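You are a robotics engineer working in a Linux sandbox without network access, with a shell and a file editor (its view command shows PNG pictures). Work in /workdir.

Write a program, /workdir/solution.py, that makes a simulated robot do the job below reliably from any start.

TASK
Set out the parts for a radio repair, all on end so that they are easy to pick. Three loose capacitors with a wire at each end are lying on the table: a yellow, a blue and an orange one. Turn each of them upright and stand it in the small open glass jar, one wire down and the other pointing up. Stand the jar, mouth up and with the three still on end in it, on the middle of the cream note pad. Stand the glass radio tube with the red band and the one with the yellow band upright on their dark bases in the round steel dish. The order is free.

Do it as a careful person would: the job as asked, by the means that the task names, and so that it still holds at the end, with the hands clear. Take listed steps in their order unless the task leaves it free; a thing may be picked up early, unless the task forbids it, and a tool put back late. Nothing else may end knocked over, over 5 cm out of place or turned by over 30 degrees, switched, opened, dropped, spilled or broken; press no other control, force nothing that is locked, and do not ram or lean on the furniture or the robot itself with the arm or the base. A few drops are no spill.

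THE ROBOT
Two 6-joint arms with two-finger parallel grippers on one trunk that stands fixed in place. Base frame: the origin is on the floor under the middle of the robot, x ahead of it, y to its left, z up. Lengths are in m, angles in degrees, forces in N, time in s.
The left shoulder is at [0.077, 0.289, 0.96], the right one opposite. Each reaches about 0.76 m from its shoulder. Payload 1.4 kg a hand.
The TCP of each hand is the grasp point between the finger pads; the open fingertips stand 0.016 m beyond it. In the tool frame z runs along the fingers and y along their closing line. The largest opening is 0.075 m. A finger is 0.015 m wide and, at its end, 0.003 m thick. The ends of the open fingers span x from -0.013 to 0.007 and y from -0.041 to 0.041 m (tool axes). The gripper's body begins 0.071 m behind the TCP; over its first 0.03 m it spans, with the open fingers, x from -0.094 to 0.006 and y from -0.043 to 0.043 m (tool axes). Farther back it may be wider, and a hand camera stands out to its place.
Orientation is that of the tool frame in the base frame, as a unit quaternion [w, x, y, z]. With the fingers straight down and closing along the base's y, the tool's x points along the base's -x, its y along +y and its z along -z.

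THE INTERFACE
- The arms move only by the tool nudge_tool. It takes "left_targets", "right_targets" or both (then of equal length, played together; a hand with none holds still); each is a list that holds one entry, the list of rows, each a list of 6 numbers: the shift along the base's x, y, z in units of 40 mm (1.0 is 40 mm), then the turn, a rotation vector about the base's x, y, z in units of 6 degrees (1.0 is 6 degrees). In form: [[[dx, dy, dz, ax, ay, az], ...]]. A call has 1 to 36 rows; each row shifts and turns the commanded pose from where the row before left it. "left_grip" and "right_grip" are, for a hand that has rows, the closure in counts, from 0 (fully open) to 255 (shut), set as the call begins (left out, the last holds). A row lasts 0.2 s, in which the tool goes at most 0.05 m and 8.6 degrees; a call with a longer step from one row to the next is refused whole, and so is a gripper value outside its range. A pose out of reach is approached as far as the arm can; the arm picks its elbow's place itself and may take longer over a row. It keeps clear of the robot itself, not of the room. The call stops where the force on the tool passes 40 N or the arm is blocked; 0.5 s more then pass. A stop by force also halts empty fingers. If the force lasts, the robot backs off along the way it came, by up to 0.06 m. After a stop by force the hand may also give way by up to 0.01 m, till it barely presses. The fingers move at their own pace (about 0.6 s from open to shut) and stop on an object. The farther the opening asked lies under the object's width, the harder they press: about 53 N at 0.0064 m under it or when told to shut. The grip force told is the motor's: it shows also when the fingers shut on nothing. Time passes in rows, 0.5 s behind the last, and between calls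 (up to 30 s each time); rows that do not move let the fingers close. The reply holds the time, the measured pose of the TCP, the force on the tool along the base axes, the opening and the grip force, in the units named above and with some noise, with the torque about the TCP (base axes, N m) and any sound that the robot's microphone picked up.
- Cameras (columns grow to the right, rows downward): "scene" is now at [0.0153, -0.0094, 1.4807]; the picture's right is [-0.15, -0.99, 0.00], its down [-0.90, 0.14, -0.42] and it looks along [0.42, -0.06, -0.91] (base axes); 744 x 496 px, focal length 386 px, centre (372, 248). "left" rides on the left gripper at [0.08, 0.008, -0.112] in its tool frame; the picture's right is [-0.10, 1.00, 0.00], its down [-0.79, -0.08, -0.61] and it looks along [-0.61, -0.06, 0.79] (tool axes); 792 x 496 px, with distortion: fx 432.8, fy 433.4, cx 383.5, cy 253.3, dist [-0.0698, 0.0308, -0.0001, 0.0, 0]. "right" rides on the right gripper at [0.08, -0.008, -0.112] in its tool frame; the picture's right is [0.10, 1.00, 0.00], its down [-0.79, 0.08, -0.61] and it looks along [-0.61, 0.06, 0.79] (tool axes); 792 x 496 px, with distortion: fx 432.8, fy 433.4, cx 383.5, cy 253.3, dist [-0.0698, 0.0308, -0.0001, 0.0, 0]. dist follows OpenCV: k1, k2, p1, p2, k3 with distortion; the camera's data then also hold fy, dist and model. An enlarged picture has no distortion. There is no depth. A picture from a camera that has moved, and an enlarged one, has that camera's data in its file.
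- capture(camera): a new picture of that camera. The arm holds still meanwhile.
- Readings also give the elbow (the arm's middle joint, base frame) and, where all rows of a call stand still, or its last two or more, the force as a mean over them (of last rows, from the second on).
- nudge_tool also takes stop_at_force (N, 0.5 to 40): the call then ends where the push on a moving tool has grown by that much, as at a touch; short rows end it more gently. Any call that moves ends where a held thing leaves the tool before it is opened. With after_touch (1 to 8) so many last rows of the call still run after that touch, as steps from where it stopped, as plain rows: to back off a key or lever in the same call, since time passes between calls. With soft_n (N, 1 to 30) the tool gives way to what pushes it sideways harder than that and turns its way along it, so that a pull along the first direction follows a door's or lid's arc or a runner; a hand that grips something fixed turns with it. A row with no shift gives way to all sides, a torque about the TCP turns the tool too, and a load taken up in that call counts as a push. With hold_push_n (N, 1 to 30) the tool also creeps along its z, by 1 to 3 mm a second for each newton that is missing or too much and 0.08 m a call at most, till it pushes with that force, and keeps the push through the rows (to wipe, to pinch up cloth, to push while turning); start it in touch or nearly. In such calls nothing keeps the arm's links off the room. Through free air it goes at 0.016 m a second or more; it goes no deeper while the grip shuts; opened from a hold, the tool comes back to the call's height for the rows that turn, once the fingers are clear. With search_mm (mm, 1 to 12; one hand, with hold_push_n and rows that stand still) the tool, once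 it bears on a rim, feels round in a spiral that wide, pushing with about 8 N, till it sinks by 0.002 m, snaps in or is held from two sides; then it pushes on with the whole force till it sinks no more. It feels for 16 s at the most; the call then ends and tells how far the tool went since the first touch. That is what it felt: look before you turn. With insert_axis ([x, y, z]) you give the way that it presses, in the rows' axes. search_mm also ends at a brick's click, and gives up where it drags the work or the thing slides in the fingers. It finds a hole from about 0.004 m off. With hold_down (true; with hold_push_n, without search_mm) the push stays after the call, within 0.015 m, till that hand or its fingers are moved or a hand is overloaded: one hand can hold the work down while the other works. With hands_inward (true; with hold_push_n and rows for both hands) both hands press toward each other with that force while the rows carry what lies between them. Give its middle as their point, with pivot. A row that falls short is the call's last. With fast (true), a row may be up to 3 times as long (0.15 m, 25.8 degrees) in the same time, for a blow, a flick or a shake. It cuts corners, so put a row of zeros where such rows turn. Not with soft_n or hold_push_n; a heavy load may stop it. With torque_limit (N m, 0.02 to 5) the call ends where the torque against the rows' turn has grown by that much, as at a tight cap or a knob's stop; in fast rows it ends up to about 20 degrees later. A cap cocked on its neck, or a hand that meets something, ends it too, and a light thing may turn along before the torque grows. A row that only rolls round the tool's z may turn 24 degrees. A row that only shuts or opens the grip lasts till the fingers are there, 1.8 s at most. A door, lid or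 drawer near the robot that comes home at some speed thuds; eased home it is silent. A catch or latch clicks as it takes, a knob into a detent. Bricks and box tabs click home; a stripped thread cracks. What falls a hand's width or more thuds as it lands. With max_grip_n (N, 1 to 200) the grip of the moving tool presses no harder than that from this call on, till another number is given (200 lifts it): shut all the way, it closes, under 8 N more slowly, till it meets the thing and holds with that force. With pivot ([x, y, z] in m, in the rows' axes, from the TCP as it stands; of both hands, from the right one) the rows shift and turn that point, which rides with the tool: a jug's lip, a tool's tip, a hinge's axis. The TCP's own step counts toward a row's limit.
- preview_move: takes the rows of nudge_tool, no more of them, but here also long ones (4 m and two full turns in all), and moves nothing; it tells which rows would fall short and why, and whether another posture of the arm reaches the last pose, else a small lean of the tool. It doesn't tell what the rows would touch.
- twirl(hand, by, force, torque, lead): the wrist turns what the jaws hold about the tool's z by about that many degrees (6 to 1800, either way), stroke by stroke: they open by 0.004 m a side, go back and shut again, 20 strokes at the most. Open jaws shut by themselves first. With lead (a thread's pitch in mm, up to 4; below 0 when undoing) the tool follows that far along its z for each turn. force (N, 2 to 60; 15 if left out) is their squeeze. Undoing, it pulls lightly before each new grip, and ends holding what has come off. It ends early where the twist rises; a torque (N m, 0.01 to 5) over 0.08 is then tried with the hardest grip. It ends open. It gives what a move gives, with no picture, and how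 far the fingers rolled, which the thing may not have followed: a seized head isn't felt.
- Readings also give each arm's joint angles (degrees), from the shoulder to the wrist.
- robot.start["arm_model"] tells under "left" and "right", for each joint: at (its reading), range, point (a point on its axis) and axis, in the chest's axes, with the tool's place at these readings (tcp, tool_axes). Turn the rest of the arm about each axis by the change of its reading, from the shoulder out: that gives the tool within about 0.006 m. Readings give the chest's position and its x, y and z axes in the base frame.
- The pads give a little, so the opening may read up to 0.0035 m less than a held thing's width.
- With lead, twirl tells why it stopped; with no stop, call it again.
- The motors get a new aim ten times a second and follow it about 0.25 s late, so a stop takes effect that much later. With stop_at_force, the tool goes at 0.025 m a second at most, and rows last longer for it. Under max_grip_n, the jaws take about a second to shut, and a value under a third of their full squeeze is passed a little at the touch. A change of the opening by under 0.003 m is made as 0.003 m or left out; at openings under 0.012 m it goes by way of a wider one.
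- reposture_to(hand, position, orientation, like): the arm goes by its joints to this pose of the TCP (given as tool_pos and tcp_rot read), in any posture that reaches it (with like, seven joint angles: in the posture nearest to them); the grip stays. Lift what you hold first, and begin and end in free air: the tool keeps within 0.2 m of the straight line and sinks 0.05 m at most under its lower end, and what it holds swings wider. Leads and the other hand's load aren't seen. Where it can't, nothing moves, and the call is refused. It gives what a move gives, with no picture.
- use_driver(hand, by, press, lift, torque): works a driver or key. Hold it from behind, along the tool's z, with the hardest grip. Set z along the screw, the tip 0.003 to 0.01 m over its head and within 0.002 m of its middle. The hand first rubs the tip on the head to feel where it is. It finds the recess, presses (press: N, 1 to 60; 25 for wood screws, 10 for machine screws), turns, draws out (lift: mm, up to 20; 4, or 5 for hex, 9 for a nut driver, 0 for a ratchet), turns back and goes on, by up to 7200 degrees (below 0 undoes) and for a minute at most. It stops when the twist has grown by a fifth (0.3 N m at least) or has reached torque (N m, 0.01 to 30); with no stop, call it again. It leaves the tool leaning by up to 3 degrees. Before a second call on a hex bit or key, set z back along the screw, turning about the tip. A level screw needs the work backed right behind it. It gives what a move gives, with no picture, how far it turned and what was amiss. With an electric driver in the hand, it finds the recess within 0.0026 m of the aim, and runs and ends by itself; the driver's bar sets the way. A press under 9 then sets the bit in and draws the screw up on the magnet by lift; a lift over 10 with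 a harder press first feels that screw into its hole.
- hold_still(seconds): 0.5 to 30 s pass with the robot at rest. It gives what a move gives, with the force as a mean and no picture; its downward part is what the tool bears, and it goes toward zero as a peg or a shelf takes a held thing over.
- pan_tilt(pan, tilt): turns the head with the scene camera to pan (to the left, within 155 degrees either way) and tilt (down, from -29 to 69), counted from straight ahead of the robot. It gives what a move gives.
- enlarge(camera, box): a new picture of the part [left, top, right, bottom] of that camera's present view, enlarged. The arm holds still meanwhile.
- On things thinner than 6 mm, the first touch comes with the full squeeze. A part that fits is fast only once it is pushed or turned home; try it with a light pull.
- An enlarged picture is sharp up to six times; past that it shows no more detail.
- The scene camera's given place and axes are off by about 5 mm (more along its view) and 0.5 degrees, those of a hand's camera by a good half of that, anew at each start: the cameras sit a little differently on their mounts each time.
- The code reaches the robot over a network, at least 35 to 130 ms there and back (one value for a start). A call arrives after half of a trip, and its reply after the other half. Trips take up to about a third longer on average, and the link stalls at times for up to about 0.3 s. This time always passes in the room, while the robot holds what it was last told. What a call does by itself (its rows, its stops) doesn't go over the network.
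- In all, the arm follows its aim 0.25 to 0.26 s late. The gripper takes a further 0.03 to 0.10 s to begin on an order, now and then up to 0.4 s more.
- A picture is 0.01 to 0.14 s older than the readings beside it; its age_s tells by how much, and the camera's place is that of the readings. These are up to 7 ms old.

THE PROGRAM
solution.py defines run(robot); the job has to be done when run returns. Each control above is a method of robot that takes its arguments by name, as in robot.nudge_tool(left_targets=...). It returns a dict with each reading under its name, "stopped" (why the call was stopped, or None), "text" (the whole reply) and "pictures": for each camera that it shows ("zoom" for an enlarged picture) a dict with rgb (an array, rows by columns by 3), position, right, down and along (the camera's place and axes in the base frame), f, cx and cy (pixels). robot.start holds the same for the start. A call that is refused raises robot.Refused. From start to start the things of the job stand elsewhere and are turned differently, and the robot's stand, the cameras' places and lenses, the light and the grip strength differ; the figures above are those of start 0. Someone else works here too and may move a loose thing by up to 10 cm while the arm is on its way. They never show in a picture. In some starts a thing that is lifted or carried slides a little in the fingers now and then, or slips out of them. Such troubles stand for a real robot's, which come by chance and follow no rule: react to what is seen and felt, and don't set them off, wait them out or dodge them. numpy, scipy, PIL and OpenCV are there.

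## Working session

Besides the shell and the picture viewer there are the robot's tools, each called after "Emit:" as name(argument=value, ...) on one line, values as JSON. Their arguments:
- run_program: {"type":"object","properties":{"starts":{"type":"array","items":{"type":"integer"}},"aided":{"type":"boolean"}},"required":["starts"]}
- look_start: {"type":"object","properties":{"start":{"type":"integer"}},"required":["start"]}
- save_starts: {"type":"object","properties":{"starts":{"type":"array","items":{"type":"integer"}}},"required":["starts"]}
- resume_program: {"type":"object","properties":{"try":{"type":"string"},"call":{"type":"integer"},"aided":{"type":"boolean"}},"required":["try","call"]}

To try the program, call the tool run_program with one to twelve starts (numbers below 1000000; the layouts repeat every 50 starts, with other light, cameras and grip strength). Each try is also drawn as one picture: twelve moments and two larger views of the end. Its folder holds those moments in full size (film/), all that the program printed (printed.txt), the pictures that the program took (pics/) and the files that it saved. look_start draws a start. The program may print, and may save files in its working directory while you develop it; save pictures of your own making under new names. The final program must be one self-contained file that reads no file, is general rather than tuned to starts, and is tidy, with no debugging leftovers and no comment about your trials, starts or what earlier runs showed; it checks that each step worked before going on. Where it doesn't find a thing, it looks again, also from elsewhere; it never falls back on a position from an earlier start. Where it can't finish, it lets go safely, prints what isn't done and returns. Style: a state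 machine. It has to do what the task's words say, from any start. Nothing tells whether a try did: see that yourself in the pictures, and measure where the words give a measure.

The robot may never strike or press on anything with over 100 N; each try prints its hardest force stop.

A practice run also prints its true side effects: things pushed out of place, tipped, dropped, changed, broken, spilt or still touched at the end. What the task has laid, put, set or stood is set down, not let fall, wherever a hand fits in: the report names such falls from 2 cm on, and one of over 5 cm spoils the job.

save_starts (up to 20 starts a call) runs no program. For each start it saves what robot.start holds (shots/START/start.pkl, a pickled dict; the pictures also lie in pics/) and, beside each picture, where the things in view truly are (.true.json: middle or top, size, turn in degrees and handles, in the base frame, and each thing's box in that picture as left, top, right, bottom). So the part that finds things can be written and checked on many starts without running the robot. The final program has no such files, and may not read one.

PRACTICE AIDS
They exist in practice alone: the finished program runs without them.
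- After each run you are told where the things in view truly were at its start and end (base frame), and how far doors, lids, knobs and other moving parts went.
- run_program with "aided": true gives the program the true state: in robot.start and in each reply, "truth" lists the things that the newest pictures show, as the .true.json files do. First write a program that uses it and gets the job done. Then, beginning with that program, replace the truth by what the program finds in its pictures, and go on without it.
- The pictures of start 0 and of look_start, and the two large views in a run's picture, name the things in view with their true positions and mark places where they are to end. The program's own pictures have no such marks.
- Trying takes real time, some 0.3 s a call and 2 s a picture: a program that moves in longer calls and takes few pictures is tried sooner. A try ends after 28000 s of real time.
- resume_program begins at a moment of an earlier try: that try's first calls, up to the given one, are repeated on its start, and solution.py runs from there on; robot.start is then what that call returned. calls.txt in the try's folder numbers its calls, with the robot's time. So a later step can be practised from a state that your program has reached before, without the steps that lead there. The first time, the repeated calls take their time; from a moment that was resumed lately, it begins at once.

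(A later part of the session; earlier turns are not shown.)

Emit:
run_program(starts=[69,54,58,60,65,79], aided=true)

```text
start 69: the program ran to its end; ended at 585 s after 290 calls; force stops 0; side effects: none; picture: runs/029_start69/film.png
truly, at the start (base frame, m): electrolytic capacitor middle [0.472, 0.058, 0.766], turned -117.0 degrees; nut jar top [0.529, -0.09, 0.764], turned -38.0 degrees; dipped film capacitor middle [0.4, -0.144, 0.767], turned -127.0 degrees; polyester capacitor middle [0.569, 0.035, 0.765], turned -98.0 degrees; small glass jar middle [0.529, -0.09, 0.786], turned -38.0 degrees; stock list pad middle [0.48, 0.241, 0.762], turned -85.0 degrees; six-volt radio tube middle [0.588, -0.191, 0.802], turned 36.0 degrees; dish top [0.445, -0.389, 0.774], turned 2.0 degrees; four-volt radio tube middle [0.495, -0.191, 0.807], turned -88.0 degrees; steel parts dish middle [0.445, -0.389, 0.781], turned 2.0 degrees; old paper capacitor middle [0.635, -0.285, 0.768], turned -80.0 degrees; large carbon resistor middle [0.635, -0.05, 0.764], turned -82.0 degrees; jar lid middle [0.62, 0.25, 0.766], turned -90.0 degrees; film resistor middle [0.685, -0.085, 0.764], turned -102.0 degrees
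truly, at the end (base frame, m): electrolytic capacitor middle [0.476, 0.251, 0.815], turned -102.0 degrees; nut jar top [0.48, 0.242, 0.768], turned -25.0 degrees; dipped film capacitor middle [0.489, 0.242, 0.815], turned 170.0 degrees; polyester capacitor middle [0.472, 0.236, 0.814], turned 51.0 degrees; small glass jar middle [0.48, 0.242, 0.79], turned -25.0 degrees; stock list pad middle [0.48, 0.241, 0.762], turned -85.0 degrees; six-volt radio tube middle [0.47, -0.394, 0.816], turned 10.0 degrees; dish top [0.445, -0.389, 0.774], turned 2.0 degrees; four-volt radio tube middle [0.425, -0.41, 0.821], turned -87.0 degrees; steel parts dish middle [0.445, -0.389, 0.781], turned 2.0 degrees; sponge middle [0.55, -0.59, 0.776]
truly, parts that move: tester test key slides from 0 (shut) to 2 (open) mm: -0 at the start, -0 to -0 on the way, -0 at the end; tester range dial turns from 0 (shut) to 120 (open) degrees: 0 at the start, 0 to 0 on the way, 0 at the end; left sprung contact slides from 0 (shut) to 1 (open) mm: -0 at the start, -0 to -0 on the way, -0 at the end; parts scale tare button slides from 0 (shut) to 2 (open) mm: -0 at the start, -0 to -0 on the way, -0 at the end; case lid turns from 0 (shut) to 150 (open) degrees: -0 at the start, -0 to -0 on the way, -0 at the end
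Not a fault: test lets go of jar at [439.8 374.4 783.8] call 101
Setback: test drop.
Setback: the jar is not seen where it should be.
Setback: the jar is not seen where it should be.
Setback: the jar is not seen where it should be.
Setback: the jar is not seen where it should be.
Setback: the jar is not seen where it should be.
END jar-pad [ 0  1 28] caps [ 9  0 51]/89 [-4  9 51]/93 [-8 -6 50]/99 tubes [25 -5 35]/0 [-20 -21  40]/0
END calls 290 t 584.5 real 702 {'pan_tilt': 1, 'nudge_tool': 565, 'enlarge': 20, 'capture': 72}

start 54: the program ran to its end; ended at 546 s after 287 calls; force stops 0; side effects: none; picture: runs/029_start54/film.png
truly, at the start (base frame, m): electrolytic capacitor middle [0.383, 0.038, 0.766], turned -160.0 degrees; nut jar top [0.574, 0.095, 0.764], turned 74.0 degrees; dipped film capacitor middle [0.353, -0.096, 0.767], turned 86.0 degrees; polyester capacitor middle [0.449, 0.156, 0.765], turned 177.0 degrees; small glass jar middle [0.574, 0.095, 0.786], turned 74.0 degrees; stock list pad middle [0.492, 0.326, 0.762], turned -107.0 degrees; six-volt radio tube middle [0.578, -0.123, 0.802], turned 7.0 degrees; dish top [0.402, -0.352, 0.774], turned -179.0 degrees; four-volt radio tube middle [0.514, -0.221, 0.807], turned -50.0 degrees; steel parts dish middle [0.402, -0.352, 0.781], turned -179.0 degrees; old paper capacitor middle [0.635, -0.235, 0.768], turned -80.0 degrees; large carbon resistor middle [0.635, 0.0, 0.764], turned -82.0 degrees; film resistor middle [0.685, -0.035, 0.764], turned -102.0 degrees; tester test key middle [0.741, -0.234, 0.8], slid to -0.0 (shut 0.0, open 0.002); tester range dial middle [0.743, -0.284, 0.808], turned to 0.0 degrees (shut 0.0, open 120.0); sponge middle [0.55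, -0.54, 0.776]
truly, at the end (base frame, m): electrolytic capacitor middle [0.5, 0.331, 0.814], turned 23.0 degrees; nut jar top [0.493, 0.324, 0.768], turned 105.0 degrees; dipped film capacitor middle [0.495, 0.315, 0.815], turned -59.0 degrees; polyester capacitor middle [0.482, 0.324, 0.815], turned -162.0 degrees; small glass jar middle [0.493, 0.324, 0.79], turned 105.0 degrees; stock list pad middle [0.492, 0.326, 0.762], turned -107.0 degrees; six-volt radio tube middle [0.431, -0.355, 0.816], turned -28.0 degrees; dish top [0.402, -0.352, 0.774], turned -179.0 degrees; four-volt radio tube middle [0.385, -0.334, 0.821], turned -75.0 degrees; steel parts dish middle [0.402, -0.352, 0.781], turned -179.0 degrees; sponge middle [0.55, -0.54, 0.776]
truly, parts that move: tester test key slides from 0 (shut) to 2 (open) mm: -0 at the start, -0 to -0 on the way, -0 at the end; tester range dial turns from 0 (shut) to 120 (open) degrees: 0 at the start, 0 to 0 on the way, 0 at the end; left sprung contact slides from 0 (shut) to 1 (open) mm: -0 at the start, -0 to -0 on the way, -0 at the end; parts scale tare button slides from 0 (shut) to 2 (open) mm: -0 at the start, -0 to -0 on the way, -0 at the end; right sprung contact slides from 0 (shut) to 1 (open) mm: -0 at the start, -0 to -0 on the way, -0 at the end; case lid turns from 0 (shut) to 150 (open) degrees: -0 at the start, -0 to -0 on the way, -0 at the end
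Not a fault: test lets go of jar at [489.1 -66.8 780.1] call 97
Setback: test drop.
Setback: the jar is not seen where it should be.
Setback: the jar is not seen where it should be.
Setback: the jar is not seen where it should be.
Setback: the jar is not seen where it should be.
Setback: the jar is not seen where it should be.
END jar-pad [ 1 -2 28] caps [ 2 -9 51]/83 [ 7  7 50]/91 [-11   0  51]/88 tubes [29 -3 35]/0 [-17  18  40]/0
END calls 287 t 545.4 real 680 {'pan_tilt': 1, 'nudge_tool': 543, 'enlarge': 19, 'capture': 75}

start 58: the program ran to its end; ended at 564 s after 293 calls; force stops 0; side effects: none; picture: runs/029_start58/film.png
truly, at the start (base frame, m): electrolytic capacitor middle [0.423, 0.176, 0.766], turned -144.0 degrees; nut jar top [0.379, 0.047, 0.764], turned -82.0 degrees; dipped film capacitor middle [0.397, -0.073, 0.767], turned -52.0 degrees; polyester capacitor middle [0.597, 0.127, 0.765], turned 78.0 degrees; small glass jar middle [0.379, 0.047, 0.786], turned -82.0 degrees; stock list pad middle [0.407, 0.314, 0.762], turned -78.0 degrees; six-volt radio tube middle [0.591, -0.057, 0.802], turned -63.0 degrees; dish top [0.418, -0.265, 0.774], turned 165.0 degrees; four-volt radio tube middle [0.56, -0.244, 0.807], turned -108.0 degrees; steel parts dish middle [0.418, -0.265, 0.781], turned 165.0 degrees; old paper capacitor middle [0.635, -0.185, 0.768], turned -80.0 degrees; large carbon resistor middle [0.635, 0.05, 0.764], turned -82.0 degrees; jar lid middle [0.62, 0.35, 0.766], turned -90.0 degrees
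truly, at the end (base frame, m): electrolytic capacitor middle [0.406, 0.306, 0.815], turned -152.0 degrees; nut jar top [0.414, 0.313, 0.768], turned -22.0 degrees; dipped film capacitor middle [0.422, 0.314, 0.815], turned -156.0 degrees; polyester capacitor middle [0.407, 0.321, 0.815], turned 129.0 degrees; small glass jar middle [0.414, 0.313, 0.79], turned -22.0 degrees; stock list pad middle [0.407, 0.314, 0.762], turned -78.0 degrees; six-volt radio tube middle [0.449, -0.261, 0.816], turned -86.0 degrees; dish top [0.418, -0.265, 0.774], turned 165.0 degrees; four-volt radio tube middle [0.408, -0.291, 0.821], turned -53.0 degrees; steel parts dish middle [0.418, -0.265, 0.781], turned 165.0 degrees; sponge middle [0.55, -0.49, 0.776]
truly, parts that move: tester test key slides from 0 (shut) to 2 (open) mm: -0 at the start, -0 to -0 on the way, -0 at the end; tester range dial turns from 0 (shut) to 120 (open) degrees: 0 at the start, 0 to 0 on the way, 0 at the end; parts scale tare button slides from 0 (shut) to 2 (open) mm: -0 at the start, -0 to -0 on the way, -0 at the end; left sprung contact slides from 0 (shut) to 1 (open) mm: -0 at the start, -0 to -0 on the way, -0 at the end; case lid turns from 0 (shut) to 150 (open) degrees: -0 at the start, -0 to -0 on the way, -0 at the end
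Not a fault: test lets go of jar at [457.6  51.6 783.1] call 99
Setback: test drop.
Setback: the jar is not seen where it should be.
Setback: the jar is not seen where it should be.
Setback: the jar is not seen where it should be.
Setback: the jar is not seen where it should be.
Setback: the jar is not seen where it should be.
END jar-pad [ 7 -1 28] caps [ 8  1 51]/87 [-8 -7 51]/91 [-7  8 51]/98 tubes [31  4 35]/0 [-10 -26  40]/0
END calls 293 t 564.0 real 683 {'pan_tilt': 1, 'nudge_tool': 551, 'enlarge': 18, 'capture': 69}

start 60: the program ran to its end; ended at 611 s after 316 calls; force stops 0; side effects: none; picture: runs/029_start60/film.png
truly, at the start (base frame, m): electrolytic capacitor middle [0.54, 0.085, 0.766], turned 177.0 degrees; nut jar top [0.619, -0.086, 0.764], turned 90.0 degrees; dipped film capacitor middle [0.501, -0.066, 0.767], turned -129.0 degrees; polyester capacitor middle [0.574, 0.026, 0.765], turned -40.0 degrees; small glass jar middle [0.619, -0.086, 0.786], turned 90.0 degrees; stock list pad middle [0.451, 0.217, 0.762], turned 69.0 degrees; six-volt radio tube middle [0.492, -0.22, 0.802], turned 147.0 degrees; dish top [0.533, -0.429, 0.774], turned -168.0 degrees; four-volt radio tube middle [0.623, -0.302, 0.807], turned 95.0 degrees; steel parts dish middle [0.533, -0.429, 0.781], turned -168.0 degrees; old paper capacitor middle [0.685, -0.285, 0.768], turned -80.0 degrees; sponge middle [0.6, -0.59, 0.776]
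truly, at the end (base frame, m): electrolytic capacitor middle [0.459, 0.213, 0.814], turned -84.0 degrees; nut jar top [0.457, 0.222, 0.768], turned 141.0 degrees; dipped film capacitor middle [0.457, 0.231, 0.815], turned -85.0 degrees; polyester capacitor middle [0.446, 0.221, 0.815], turned 7.0 degrees; small glass jar middle [0.457, 0.222, 0.79], turned 141.0 degrees; stock list pad middle [0.451, 0.217, 0.762], turned 69.0 degrees; six-volt radio tube middle [0.564, -0.436, 0.816], turned 123.0 degrees; dish top [0.533, -0.429, 0.774], turned -168.0 degrees; four-volt radio tube middle [0.516, -0.448, 0.821], turned 100.0 degrees; steel parts dish middle [0.533, -0.429, 0.781], turned -168.0 degrees; sponge middle [0.6, -0.59, 0.776]
truly, parts that move: tester test key slides from 0 (shut) to 2 (open) mm: -0 at the start, -0 to -0 on the way, -0 at the end; tester range dial turns from 0 (shut) to 120 (open) degrees: 0 at the start, 0 to 0 on the way, 0 at the end; parts scale tare button slides from 0 (shut) to 2 (open) mm: -0 at the start, -0 to -0 on the way, -0 at the end; right sprung contact slides from 0 (shut) to 1 (open) mm: -0 at the start, -0 to -0 on the way, -0 at the end; left sprung contact slides from 0 (shut) to 1 (open) mm: -0 at the start, -0 to -0 on the way, -0 at the end; case lid turns from 0 (shut) to 150 (open) degrees: -0 at the start, -0 to -0 on the way, -0 at the end
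Not a fault: test lets go of jar at [568.8 198.2 777.9] call 100
Setback: test drop.
Setback: the jar is not seen where it should be.
Setback: the jar is not seen where it should be.
Setback: the jar is not seen where it should be.
Setback: the left hand felt nothing under it.
Setback: the left hand felt nothing under it.
Setback: the jar is not seen where it should be.
END jar-pad [ 6  5 28] caps [ 0  9 51]/92 [ 2 -9 50]/99 [-11  -1  51]/95 tubes [31 -7 35]/0 [-17 -19  40]/0
END calls 316 t 611.0 real 737 {'pan_tilt': 1, 'nudge_tool': 597, 'enlarge': 20, 'capture': 74}

start 65: the program ran to its end; ended at 544 s after 292 calls; force stops 0; side effects: none; picture: runs/029_start65/film.png
truly, at the start (base frame, m): electrolytic capacitor middle [0.354, 0.119, 0.766], turned 148.0 degrees; nut jar top [0.466, 0.047, 0.764], turned -125.0 degrees; dipped film capacitor middle [0.373, -0.04, 0.767], turned 125.0 degrees; polyester capacitor middle [0.516, 0.205, 0.765], turned -17.0 degrees; small glass jar middle [0.466, 0.047, 0.786], turned -125.0 degrees; stock list pad middle [0.458, 0.331, 0.762], turned 165.0 degrees; six-volt radio tube middle [0.528, -0.047, 0.802], turned -19.0 degrees; dish top [0.37, -0.268, 0.774], turned -71.0 degrees; four-volt radio tube middle [0.521, -0.135, 0.807], turned -98.0 degrees; steel parts dish middle [0.37, -0.268, 0.781], turned -71.0 degrees; old paper capacitor middle [0.585, -0.185, 0.768], turned -80.0 degrees; large carbon resistor middle [0.585, 0.05, 0.764], turned -82.0 degrees; jar lid middle [0.57, 0.35, 0.766], turned -90.0 degrees; film resistor middle [0.635, 0.015, 0.764], turned -102.0 degrees; tester test key middle [0.691, -0.184, 0.8], slid to -0.0 (shut 0.0, open 0.002); tester range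 dial middle [0.693, -0.234, 0.808], turned to 0.0 degrees (shut 0.0, open 120.0)
truly, at the end (base frame, m): electrolytic capacitor middle [0.458, 0.323, 0.814], turned -85.0 degrees; nut jar top [0.463, 0.331, 0.768], turned -97.0 degrees; dipped film capacitor middle [0.471, 0.335, 0.814], turned 31.0 degrees; polyester capacitor middle [0.453, 0.335, 0.811], turned 62.0 degrees; small glass jar middle [0.463, 0.331, 0.79], turned -97.0 degrees; stock list pad middle [0.458, 0.331, 0.762], turned 165.0 degrees; six-volt radio tube middle [0.4, -0.262, 0.816], turned -33.0 degrees; dish top [0.37, -0.268, 0.774], turned -71.0 degrees; four-volt radio tube middle [0.362, -0.292, 0.821], turned -87.0 degrees; sponge middle [0.5, -0.49, 0.776]; steel parts dish middle [0.37, -0.268, 0.781], turned -71.0 degrees; unsealed disc pouch middle [0.46, -0.78, 0.764], turned -96.0 degrees; parts scale tare button middle [0.604, -0.46, 0.779], slid to -0.0 (shut 0.0, open 0.002); jar lid middle [0.57, 0.35, 0.766], turned -90.0 degrees
truly, parts that move: tester test key slides from 0 (shut) to 2 (open) mm: -0 at the start, -0 to -0 on the way, -0 at the end; tester range dial turns from 0 (shut) to 120 (open) degrees: 0 at the start, 0 to 0 on the way, 0 at the end; parts scale tare button slides from 0 (shut) to 2 (open) mm: -0 at the start, -0 to -0 on the way, -0 at the end; left sprung contact slides from 0 (shut) to 1 (open) mm: -0 at the start, -0 to -0 on the way, -0 at the end; case lid turns from 0 (shut) to 150 (open) degrees: -0 at the start, -0 to -0 on the way, -0 at the end
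Not a fault: test lets go of jar at [521.6 123.8 782.2] call 104
Setback: test drop.
Setback: the jar is not seen where it should be.
Setback: the jar is not seen where it should be.
Setback: the jar is not seen where it should be.
Setback: the jar is not seen where it should be.
Setback: the jar is not seen where it should be.
END jar-pad [ 5  0 28] caps [ 8  4 50]/93 [-5 -8 50]/81 [-10   4  47]/75 tubes [30  6 35]/0 [ -8 -24  40]/0
END calls 292 t 543.5 real 684 {'pan_tilt': 1, 'nudge_tool': 546, 'enlarge': 19, 'capture': 73}

start 79: the program ran to its end; ended at 475 s after 247 calls; force stops 0; side effects: none; picture: runs/029_start79/film.png
truly, at the start (base frame, m): electrolytic capacitor middle [0.375, -0.074, 0.766], turned 162.0 degrees; nut jar top [0.473, -0.124, 0.764], turned 166.0 degrees; dipped film capacitor middle [0.395, -0.221, 0.767], turned -169.0 degrees; polyester capacitor middle [0.537, -0.04, 0.765], turned 95.0 degrees; small glass jar middle [0.473, -0.124, 0.786], turned 166.0 degrees; stock list pad middle [0.5, 0.224, 0.762], turned 155.0 degrees; six-volt radio tube middle [0.53, -0.21, 0.802], turned 148.0 degrees; dish top [0.466, -0.434, 0.774], turned 96.0 degrees; four-volt radio tube middle [0.477, -0.302, 0.807], turned 165.0 degrees; steel parts dish middle [0.466, -0.434, 0.781], turned 96.0 degrees; old paper capacitor middle [0.635, -0.285, 0.768], turned -80.0 degrees; sponge middle [0.55, -0.59, 0.776]; large carbon resistor middle [0.635, -0.05, 0.764], turned -82.0 degrees; tester test key middle [0.741, -0.284, 0.8], slid to -0.0 (shut 0.0, open 0.002); tester range dial middle [0.743, -0.334, 0.808], turned to 0.0 degrees (shut 0.0, open 120.0)
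truly, at the end (base frame, m): electrolytic capacitor middle [0.504, 0.229, 0.811], turned -56.0 degrees; nut jar top [0.495, 0.224, 0.768], turned -50.0 degrees; dipped film capacitor middle [0.493, 0.217, 0.81], turned -26.0 degrees; polyester capacitor middle [0.486, 0.231, 0.814], turned -136.0 degrees; small glass jar middle [0.495, 0.224, 0.79], turned -50.0 degrees; stock list pad middle [0.5, 0.224, 0.762], turned 155.0 degrees; six-volt radio tube middle [0.495, -0.44, 0.816], turned 121.0 degrees; dish top [0.466, -0.434, 0.774], turned 96.0 degrees; four-volt radio tube middle [0.463, -0.405, 0.821], turned 120.0 degrees; steel parts dish middle [0.466, -0.434, 0.781], turned 96.0 degrees; sponge middle [0.55, -0.59, 0.776]
truly, parts that move: tester test key slides from 0 (shut) to 2 (open) mm: -0 at the start, -0 to -0 on the way, -0 at the end; tester range dial turns from 0 (shut) to 120 (open) degrees: 0 at the start, 0 to 0 on the way, 0 at the end; parts scale tare button slides from 0 (shut) to 2 (open) mm: -0 at the start, -0 to -0 on the way, -0 at the end; left sprung contact slides from 0 (shut) to 1 (open) mm: -0 at the start, -0 to -0 on the way, -0 at the end; case lid turns from 0 (shut) to 150 (open) degrees: -0 at the start, -0 to -0 on the way, -0 at the end
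Not a fault: test lets go of jar at [453.4 435.2 783.9] call 101
Setback: test drop.
END jar-pad [-5  0 28] caps [-2 -7 46]/73 [ 9  5 47]/67 [-9  7 50]/85 tubes [29 -6 35]/0 [-3 29 40]/0
END calls 247 t 474.6 real 561 {'pan_tilt': 1, 'nudge_tool': 447, 'enlarge': 10, 'capture': 65}
```

```bash
cd /workdir && : > dev/mode.txt && wc -l src/*.py && ls runs | tail -20 && cat dev/stub.py && cat dev/lib.py
```

```text
   224 src/a_geometry.py
   154 src/b_shapes.py
   149 src/c_views.py
   303 src/d_world.py
   216 src/e_survey.py
   120 src/f_arm.py
   175 src/g_bench.py
   428 src/h_plan.py
   369 src/i_job.py
  2138 total
026_start76
026_start77
027_start54
027_start58
027_start60
027_start65
027_start69
027_start79
028_start54
028_start58
028_start60
028_start65
028_start69
028_start72
029_start54
029_start58
029_start60
029_start65
029_start69
029_start79
exec(open('/workdir/dev/lib.py').read())
exec(open('/workdir/dev/hooks.py').read())
import glob,pickle,sys,time
for f in sorted(glob.glob('/workdir/src/*.py')): exec(compile(open(f).read(),f,'exec'))
np.set_printoptions(suppress=True,linewidth=200,precision=1)
TN={'blue capacitor':'electrolytic capacitor','orange capacitor':'dipped film capacitor','yellow capacitor':'polyester capacitor','jar':'small glass jar',
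'tube with the red band':'six-volt radio tube','tube with the yellow band':'four-volt radio tube','note pad':'stock list pad','dish':'steel parts dish'}
def true_pose(th,T):
    t=T[TN[th.name]]; c=np.array(t['centre']); a=np.radians(t['yaw'])
    if th.kind=='capacitor': return Pose(np.r_[c[:2],TABLE+th.width/2],axes_along(level(a),UP))
    return Pose(np.r_[c[:2],TABLE],turn(UP*a))
def tool_read(r,h): return Pose(np.array(r[h+'_tool_pos']),Rotation.from_quat(np.roll(r[h+'_tcp_rot'],-1)).as_matrix())
def cam_of(p): return pose_from(p['position'],p['right'],p['down'],p['along'])
def draw(sg,things,scale=1):
    im=np.clip(sg.view.rgb*215,0,255).astype(np.uint8)[...,::-1].copy(); im=cv2.resize(im,None,fx=scale,fy=scale,interpolation=cv2.INTER_CUBIC)
    for th in things:
        if th is not None and (th.frame is None or (th.holder and th.holder!=sg.view.side)): continue
        if th is None and not sg.view.side: continue
        for m in sg.marks(th,sg._placed(th)[0]):
            o,f=sg.view.offsets(m,np.zeros(2),3)
            for u,ok in zip(m.pixels,f): cv2.circle(im,tuple(np.round(((u+.5)*scale-.5)*8).astype(int)),8,(0,200,0) if ok else (255,0,255),-1,cv2.LINE_AA,3)
    return im
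```

```bash
cd /workdir && cat src/i_job.py
```

```text
# ---------------------------------------------------------------- the job

class Job:
    """The state machine. Each state is a method that returns the next state, or None at the end.

    prepare -> survey -> calibrate -> survey -> choose -> approach -> descend -> take -> grip
    -> carry -> set_down or insert -> release -> survey -> choose -> ... -> finish

    A survey that misses a thing leads to search. A failure in any state leads to recover, and
    from there to withdraw (the hand is empty), or to look_anew or put_back (it holds the thing).
    """

    PARKED = np.array([0.24, 0.5, 1.0])
    ASIDE = np.array([0.42, 0.55, 0.92])
    HEAD = {"pan": 0, "tilt": 57}
    TRIAL_VIEWS = [(0, 10, 0), (60, 25, 0), (115, -40, 0), (0, 0, 15), (-60, 25, 0), (-115, -40, 0)]
    GRIP_FORCE = {"capacitor": 20, "tube": 20, "jar": 25}
    MOST_TRIES, MOST_SEARCHES, MOST_SETBACKS = 8, 4, 30

    def __init__(self, robot):
        self.robot = robot
        self.bench = Bench(robot)
        self.world = self.bench.world
        self.planner = Planner(self.bench)
        self.arms = {side: Arm(robot, side, self.bench.chains[side], self.world) for side in SIDES}
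        self.tries = {thing: 0 for thing in self.bench.things}
        self.calibrations = self.searches = self.setbacks = self.failed_placings = 0
        self.calibrated = self.direct = False
        self.arm = self.thing = self.grasp = self.taken_at = self.held_width = self.placing = self.target = None

    def run(self):
        state = self.prepare
        while state:
            try:
                state = state()
            except Exception as failure:
                print(f"Setback: {failure}.")
                self.setbacks += 1
                state = self.recover if self.setbacks < self.MOST_SETBACKS + 5 else self.finish

    # -- what the states share

    def travel(self, arm, goal, step=FAST, high=False):
        arm.follow(self.planner.path(arm, goal, high), step)

    def park(self, arm):
        sign = SIDES[arm.side]
        pose = Pose(self.PARKED * [1, sign, 1], hand_axes(40 * DEG * sign))
        if np.linalg.norm(arm.pose.p - pose.p) > 0.05:
            self.arm = arm
            self.travel(arm, pose, high=True)

    def lift(self):
        if self.arm and self.arm.pose.p[2] < self.PARKED[2]:
            self.arm.follow(self.planner.climb(self.arm.side, self.arm.q)[1:4], CAREFUL)

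    def expect(self, *things, glimpses=()):
        """Takes a picture with the working hand, which must show the things where they should be.

        The `glimpses` may be out of sight, but they must not be seen to be gone.
        """
        found, missed = self.bench.look(self.arm, things + glimpses)
        for thing in things + glimpses:
            if thing in missed or thing in things and thing not in found:
                raise Setback(f"the {thing.name} is not seen where it should be")

    def is_done(self, thing):
        bench, goal = self.bench, self.planner.goal_of(thing)
        if not (bench.stands(thing) and bench.stands(goal)):
            return False
        if thing.kind == "capacitor":
            return bench.in_jar(thing)
        reach = 12 * MM if thing.kind == "jar" else 46 * MM
        return bench.pose(thing).axis[2] > 0.95 and flat_distance(bench.pose(thing).p, bench.pose(goal).p) < reach

    def undone(self):
        bench = self.bench
        order = bench.tubes + [bench.jar] + sorted(bench.capacitors, key=lambda thing: -thing.width)
        return [thing for thing in order if not self.is_done(thing)]

    def plan_placing(self):
        """Chooses where the held thing goes; the target is kept relative to what it is put on."""
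        bench, planner, side, thing = self.bench, self.planner, self.arm.side, self.thing
        self.placing = planner.at_goal(side, thing, bench.pose(thing)) if self.direct else None
        self.placing = self.placing or planner.on_free_spot(side, thing, bench.pose(thing))
        if self.placing is None:
            raise Setback(f"there is no way to set the {thing.name} down")
        self.target = (self.placing.tool @ bench.pose(thing)).shifted(-self.anchor())

    def reach(self):
        """The tool pose that takes the thing, by the newest estimates."""
        return self.grasp.tool_pose(self.bench.pose(self.thing))

    def anchor(self):
        return self.bench.pose(self.placing.base).p if self.placing.base else np.zeros(3)

    def aim(self, above=0.0):
        """The tool pose that holds the thing so far above its target, by the newest estimates."""
        target = self.target.shifted(self.anchor() + self.placing.way * above)
        return target @ self.bench.pose(self.thing).inverse()

    # -- looking

    def prepare(self):
        self.robot.pan_tilt(**self.HEAD)
        return self.survey

    def survey(self):
        self.thing = None
        for arm in self.arms.values():
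            self.park(arm)
        changed = self.bench.survey()
        self.planner.failed_grasps = [grasp for grasp in self.planner.failed_grasps if grasp.thing not in changed]
        if not self.calibrated:
            self.calibrated = self.calibrations > (1 if changed else 0)
            if not self.calibrated:
                return self.calibrate
        if self.bench.lost() and self.searches < self.MOST_SEARCHES:
            return self.search
        return self.choose

    def calibrate(self):
        """Each hand looks at the things from several sides, which shows the errors of its arm."""
        bench, planner = self.bench, self.planner
        self.calibrations += 1
        middle = np.mean([bench.pose(thing).p for thing in bench.on_bench()] + [(0.45, 0.0, TABLE)], axis=0)
        for side, arm in self.arms.items():
            self.arm = arm
            self.world.forget_arm(side)
            bearing = planner.bearing(side, middle + [0, 0.1 * SIDES[side], 0])
            places = [np.r_[arm.chain.points[0][:2], TABLE] + level(bearing) * reach
                      for reach in (0.42, 0.38, 0.34, 0.3)]
            for count, (off, tilt, lean) in enumerate(self.TRIAL_VIEWS):
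                pose = planner.vantage(side, [(place, bearing + off * DEG, tilt * DEG, lean * DEG)
                                              for place in places])
                if pose is not None:
                    self.travel(arm, pose, high=True)
                    bench.look(arm, fingertips=count < 3)
            self.park(arm)
        return self.survey

    def search(self):
        """Looks for what the head camera does not find, with the hand cameras and from several places."""
        bench, planner = self.bench, self.planner
        self.searches += 1
        places = [bench.pose(thing).p for thing in (bench.jar, bench.dish) if thing.frame is not None]
        places += [np.array([x, y, TABLE]) for y in (0.4, 0.15, -0.15, -0.4) for x in (0.38, 0.52)]
        for place in places:
            self.arm = arm = self.arms["left" if place[1] > 0 else "right"]
            heading = planner.bearing(arm.side, place) + (0, 60, -60, 30)[self.searches % 4] * DEG
            pose = planner.vantage(arm.side, [(place - level(heading) * back, heading, tilt * DEG, 0.0)
                                              for back in (0.0, 0.05) for tilt in (0, 15, 30)])
            if pose is None:
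                continue
            for other in self.arms.values():
                if other is not arm:
                    self.park(other)
            arm.open_to(OPEN)
            self.travel(arm, pose, high=True)
            sighting = bench.hand_view(arm)
            sighting.match(bench.on_bench())
            bench.search(sighting, bench.lost())
            if not bench.lost():
                self.park(arm)
                return self.choose
        return self.survey

    def choose(self):
        """Takes up the first thing that is not done; one that has failed often waits for the others."""
        bench = self.bench
        if self.setbacks >= self.MOST_SETBACKS:
            return self.finish
        for thing in sorted(self.undone(), key=lambda thing: self.tries[thing] // 3):
            goal = self.planner.goal_of(thing)
            if self.tries[thing] >= self.MOST_TRIES or thing in bench.lost() or not bench.stands(goal):
                continue
            self.grasp, self.direct = self.planner.choose_grasp(thing)
            if self.grasp:
                self.tries[thing] += 1
                self.thing, self.arm = thing, self.arms[self.grasp.side]
                return self.approach
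        return self.finish

    # -- moving a thing

    def approach(self):
        arm, grasp, thing = self.arm, self.grasp, self.thing
        arm.open_to(grasp.opening)
        tool = self.reach()
        heading, bearing = heading_of(-tool.R[:, 0]), self.planner.bearing(arm.side, tool.p)
        vantage = self.planner.vantage(arm.side, [(tool.p, heading, grasp.tilt, grasp.lean)] + [
            (tool.p, way, tilt * DEG, 0.0) for way in (heading, bearing) for tilt in (15, 30, 45)])
        if vantage is not None:
            self.travel(arm, vantage, high=True)
            self.expect(thing)
        return self.descend

    def descend(self):
        """Comes down before the thing, with one more look while the hand is still higher than it."""
        arm, thing = self.arm, self.thing
        path = self.planner.path(arm, backed(self.reach(), BACK))
        over = self.planner.part_over(arm, path, thing)
        if 0 < len(over) < len(path):
            arm.follow(over, 1.5 * CAREFUL)
            self.expect(thing)
        self.travel(arm, backed(self.reach(), BACK), 1.5 * CAREFUL)
        self.expect(thing)
        return self.take

    def take(self):
        arm, thing = self.arm, self.thing
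        arm.settle_at(backed(self.reach(), BACK), within=4 * MM)
        if self.grasp.lying and thing.kind != "jar":
            arm.line_to(self.reach().shifted(UP * 10 * MM), CAREFUL)
            self.expect(thing)
            arm.settle_at(self.reach().shifted(UP * 6 * MM), GENTLE)
            arm.touch_down(self.reach())
        else:
            arm.line_to(self.reach(), CAREFUL)
            self.expect(thing)
            arm.settle_at(self.reach(), GENTLE, within=2.5 * MM)
        return self.grip

    def grip(self):
        """Shuts the fingers; where a fingertip catches on the bench, once more a little higher."""
        arm, thing = self.arm, self.thing
        for higher in (False, True):
            if higher:
                arm.line_to(arm.pose.shifted(UP * 2 * MM), GENTLE)
            self.taken_at = arm.pose
            arm.grip(self.GRIP_FORCE[thing.kind])
            if arm.width < thing.width + 3 * MM:
                break
        if not -5 * MM < arm.width - thing.width < 3 * MM:
            raise Setback(f"the fingers did not close on the {thing.name}")
        held = self.grasp.in_hand(self.taken_at, self.bench.pose(thing))
        for rider in self.bench.riders(thing):
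            rider.frame = None
        self.world.put(thing, held, np.r_[MM, 0.5 * MM, MM, DEG, DEG, DEG], holder=arm.side)
        self.held_width, self.failed_placings, self.planner.blocked_ways = arm.width, 0, []
        arm.line_to(arm.pose.shifted(UP * 25 * MM), CAREFUL)
        self.expect(thing)
        return self.carry

    def carry(self):
        self.plan_placing()
        hover, base = self.aim(self.placing.rise), self.placing.base
        if base is self.bench.jar:
            hover = self.planner.beside(self.arm.side, hover)
        self.travel(self.arm, hover, 1.5 * CAREFUL)
        self.expect(self.thing, *filter(None, [base]))
        if base is not self.bench.jar:
            return self.set_down
        self.bench.look_into_jar(self.arm)
        return self.insert

    def set_down(self):
        arm, thing = self.arm, self.thing
        arm.settle_at(self.aim(self.placing.rise), within=4 * MM)
        arm.line_to(self.aim(10 * MM), CAREFUL)
        self.expect(thing)
        arm.settle_at(self.aim(6 * MM), GENTLE, within=5 * MM)
        arm.touch_down(self.aim())
        if arm.pose.p[2] - self.aim().p[2] > (6 + self.failed_placings) * MM:
            raise Setback(f"the {thing.name} came down on something")
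        return self.release

    def insert(self):
        """Lowers a capacitor into the jar along its own axis, in short steps."""
        arm, thing, bench = self.arm, self.thing, self.bench
        self.plan_placing()
        if self.placing.base is not bench.jar:
            return self.carry
        self.travel(arm, self.aim(self.placing.rise), CAREFUL)
        self.expect(thing, glimpses=(bench.pad,))
        arm.settle_at(self.aim(self.placing.rise - 4 * MM), GENTLE)
        for above, within in MM * np.array([(48, 5), (37, 5), (26, 5), (16, 5), (8, 5), (0.5, 1.8)]):
            arrived = arm.feel_to(self.aim(above), within)
            if not (arrived or above < 20 * MM and self.ease_past_rim(above, within)):
                self.planner.blocked_ways.append(self.placing)
                raise Setback(f"the {thing.name} met something on its way into the jar")
            if 10 * MM < above < 30 * MM:
                self.expect(thing, glimpses=(bench.pad,))
        arm.line_to(self.aim().shifted(self.placing.to_rim), GENTLE)
        return self.release

    def ease_past_rim(self, above, within):
        """Lifts a capacitor's body off the jar's rim and lowers it nearer to the middle."""
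        self.target = self.target.shifted(-level(heading_of(self.placing.way)) * 4 * MM)
        self.arm.line_to(self.aim(above + 14 * MM), GENTLE)
        self.arm.settle_at(self.aim(above + 12 * MM), GENTLE)
        return self.arm.feel_to(self.aim(above), within)

    def release(self):
        arm, thing, bench = self.arm, self.thing, self.bench
        pose = arm.pose @ bench.pose(thing)
        arm.open_to(min(OPEN, thing.width + RELEASE_GAPE[thing.kind]))
        if self.placing.base is not bench.jar:
            bench.rest(thing, bench.settled(thing, pose), 2 * MM)
            arm.line_to(backed(arm.pose, BACK), CAREFUL)
            bench.look(arm)
            return self.survey
        bench.rest(thing, leaning(thing, bench.pose(bench.jar), heading_of(pose.axis)))
        arm.line_to(arm.pose.shifted(self.placing.way * 58 * MM), CAREFUL / 2)
        self.travel(arm, self.planner.beside(arm.side, arm.pose.shifted(-UP * 25 * MM)))
        bench.look_into_jar(arm)
        return self.survey

    # -- when something goes wrong

    def recover(self):
        thing = self.thing
        if thing is None:
            self.lift()
            return self.survey
        if not thing.holder:
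            self.planner.failed_grasps.append(self.grasp)
            return self.withdraw
        self.arm.grip(self.GRIP_FORCE[thing.kind])
        if self.arm.width < thing.width / 3:
            thing.holder = thing.frame = None
            return self.withdraw
        if abs(self.arm.width - self.held_width) > 3 * MM:
            self.taken_at = None
            return self.put_back
        self.failed_placings += 1
        self.direct &= self.failed_placings < 4
        return self.look_anew if self.failed_placings < 6 and self.setbacks < self.MOST_SETBACKS else self.put_back

    def withdraw(self):
        """Frees the empty hand from whatever is between its fingers."""
        arm, thing, self.thing = self.arm, self.thing, None
        if arm.width < self.grasp.opening - 5 * MM:
            arm.open_to(min(self.grasp.opening, max(arm.width, thing.width) + RELEASE_GAPE[thing.kind]))
        arm.line_to(backed(arm.pose, 15 * MM).shifted(UP * 25 * MM), CAREFUL)
        return self.survey

    def look_anew(self):
        """Carries the held thing aside, so that the head camera sees where it is to go."""
        arm, bench, sign = self.arm, self.bench, SIDES[self.arm.side]
        held = arm.pose @ bench.pose(self.thing)
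        sunk = TABLE + OVER_JAR - lowest(held, self.thing.surface)
        if self.thing.kind == "capacitor" and held.axis[2] > 0.9 and sunk > 0:
            arm.line_to(arm.pose.shifted(held.axis * sunk), CAREFUL / 2)
        aside = Pose(self.ASIDE * [1, sign, 1], hand_axes(30 * DEG * sign, self.grasp.tilt))
        self.travel(arm, aside, 1.5 * CAREFUL)
        bench.survey(arms_away=False)
        self.direct &= bench.stands(self.planner.goal_of(self.thing))
        return self.carry

    def put_back(self):
        """Lowers the held thing by feel where it was taken or, failing that, where the hand is."""
        arm, taken_at, self.taken_at = self.arm, self.taken_at, None
        if taken_at:
            self.travel(arm, taken_at.shifted(UP * 25 * MM), 1.5 * CAREFUL)
        with suppress(Setback):
            arm.touch_down(arm.pose, reach=arm.pose.p[2] - TABLE + 15 * MM)
        self.thing.holder = self.thing.frame = None
        return self.withdraw

    def finish(self):
        for thing in self.undone():
            print(f"Not done: the {thing.name} is not in its place.")


def run(robot):
    Job(robot).run()
```

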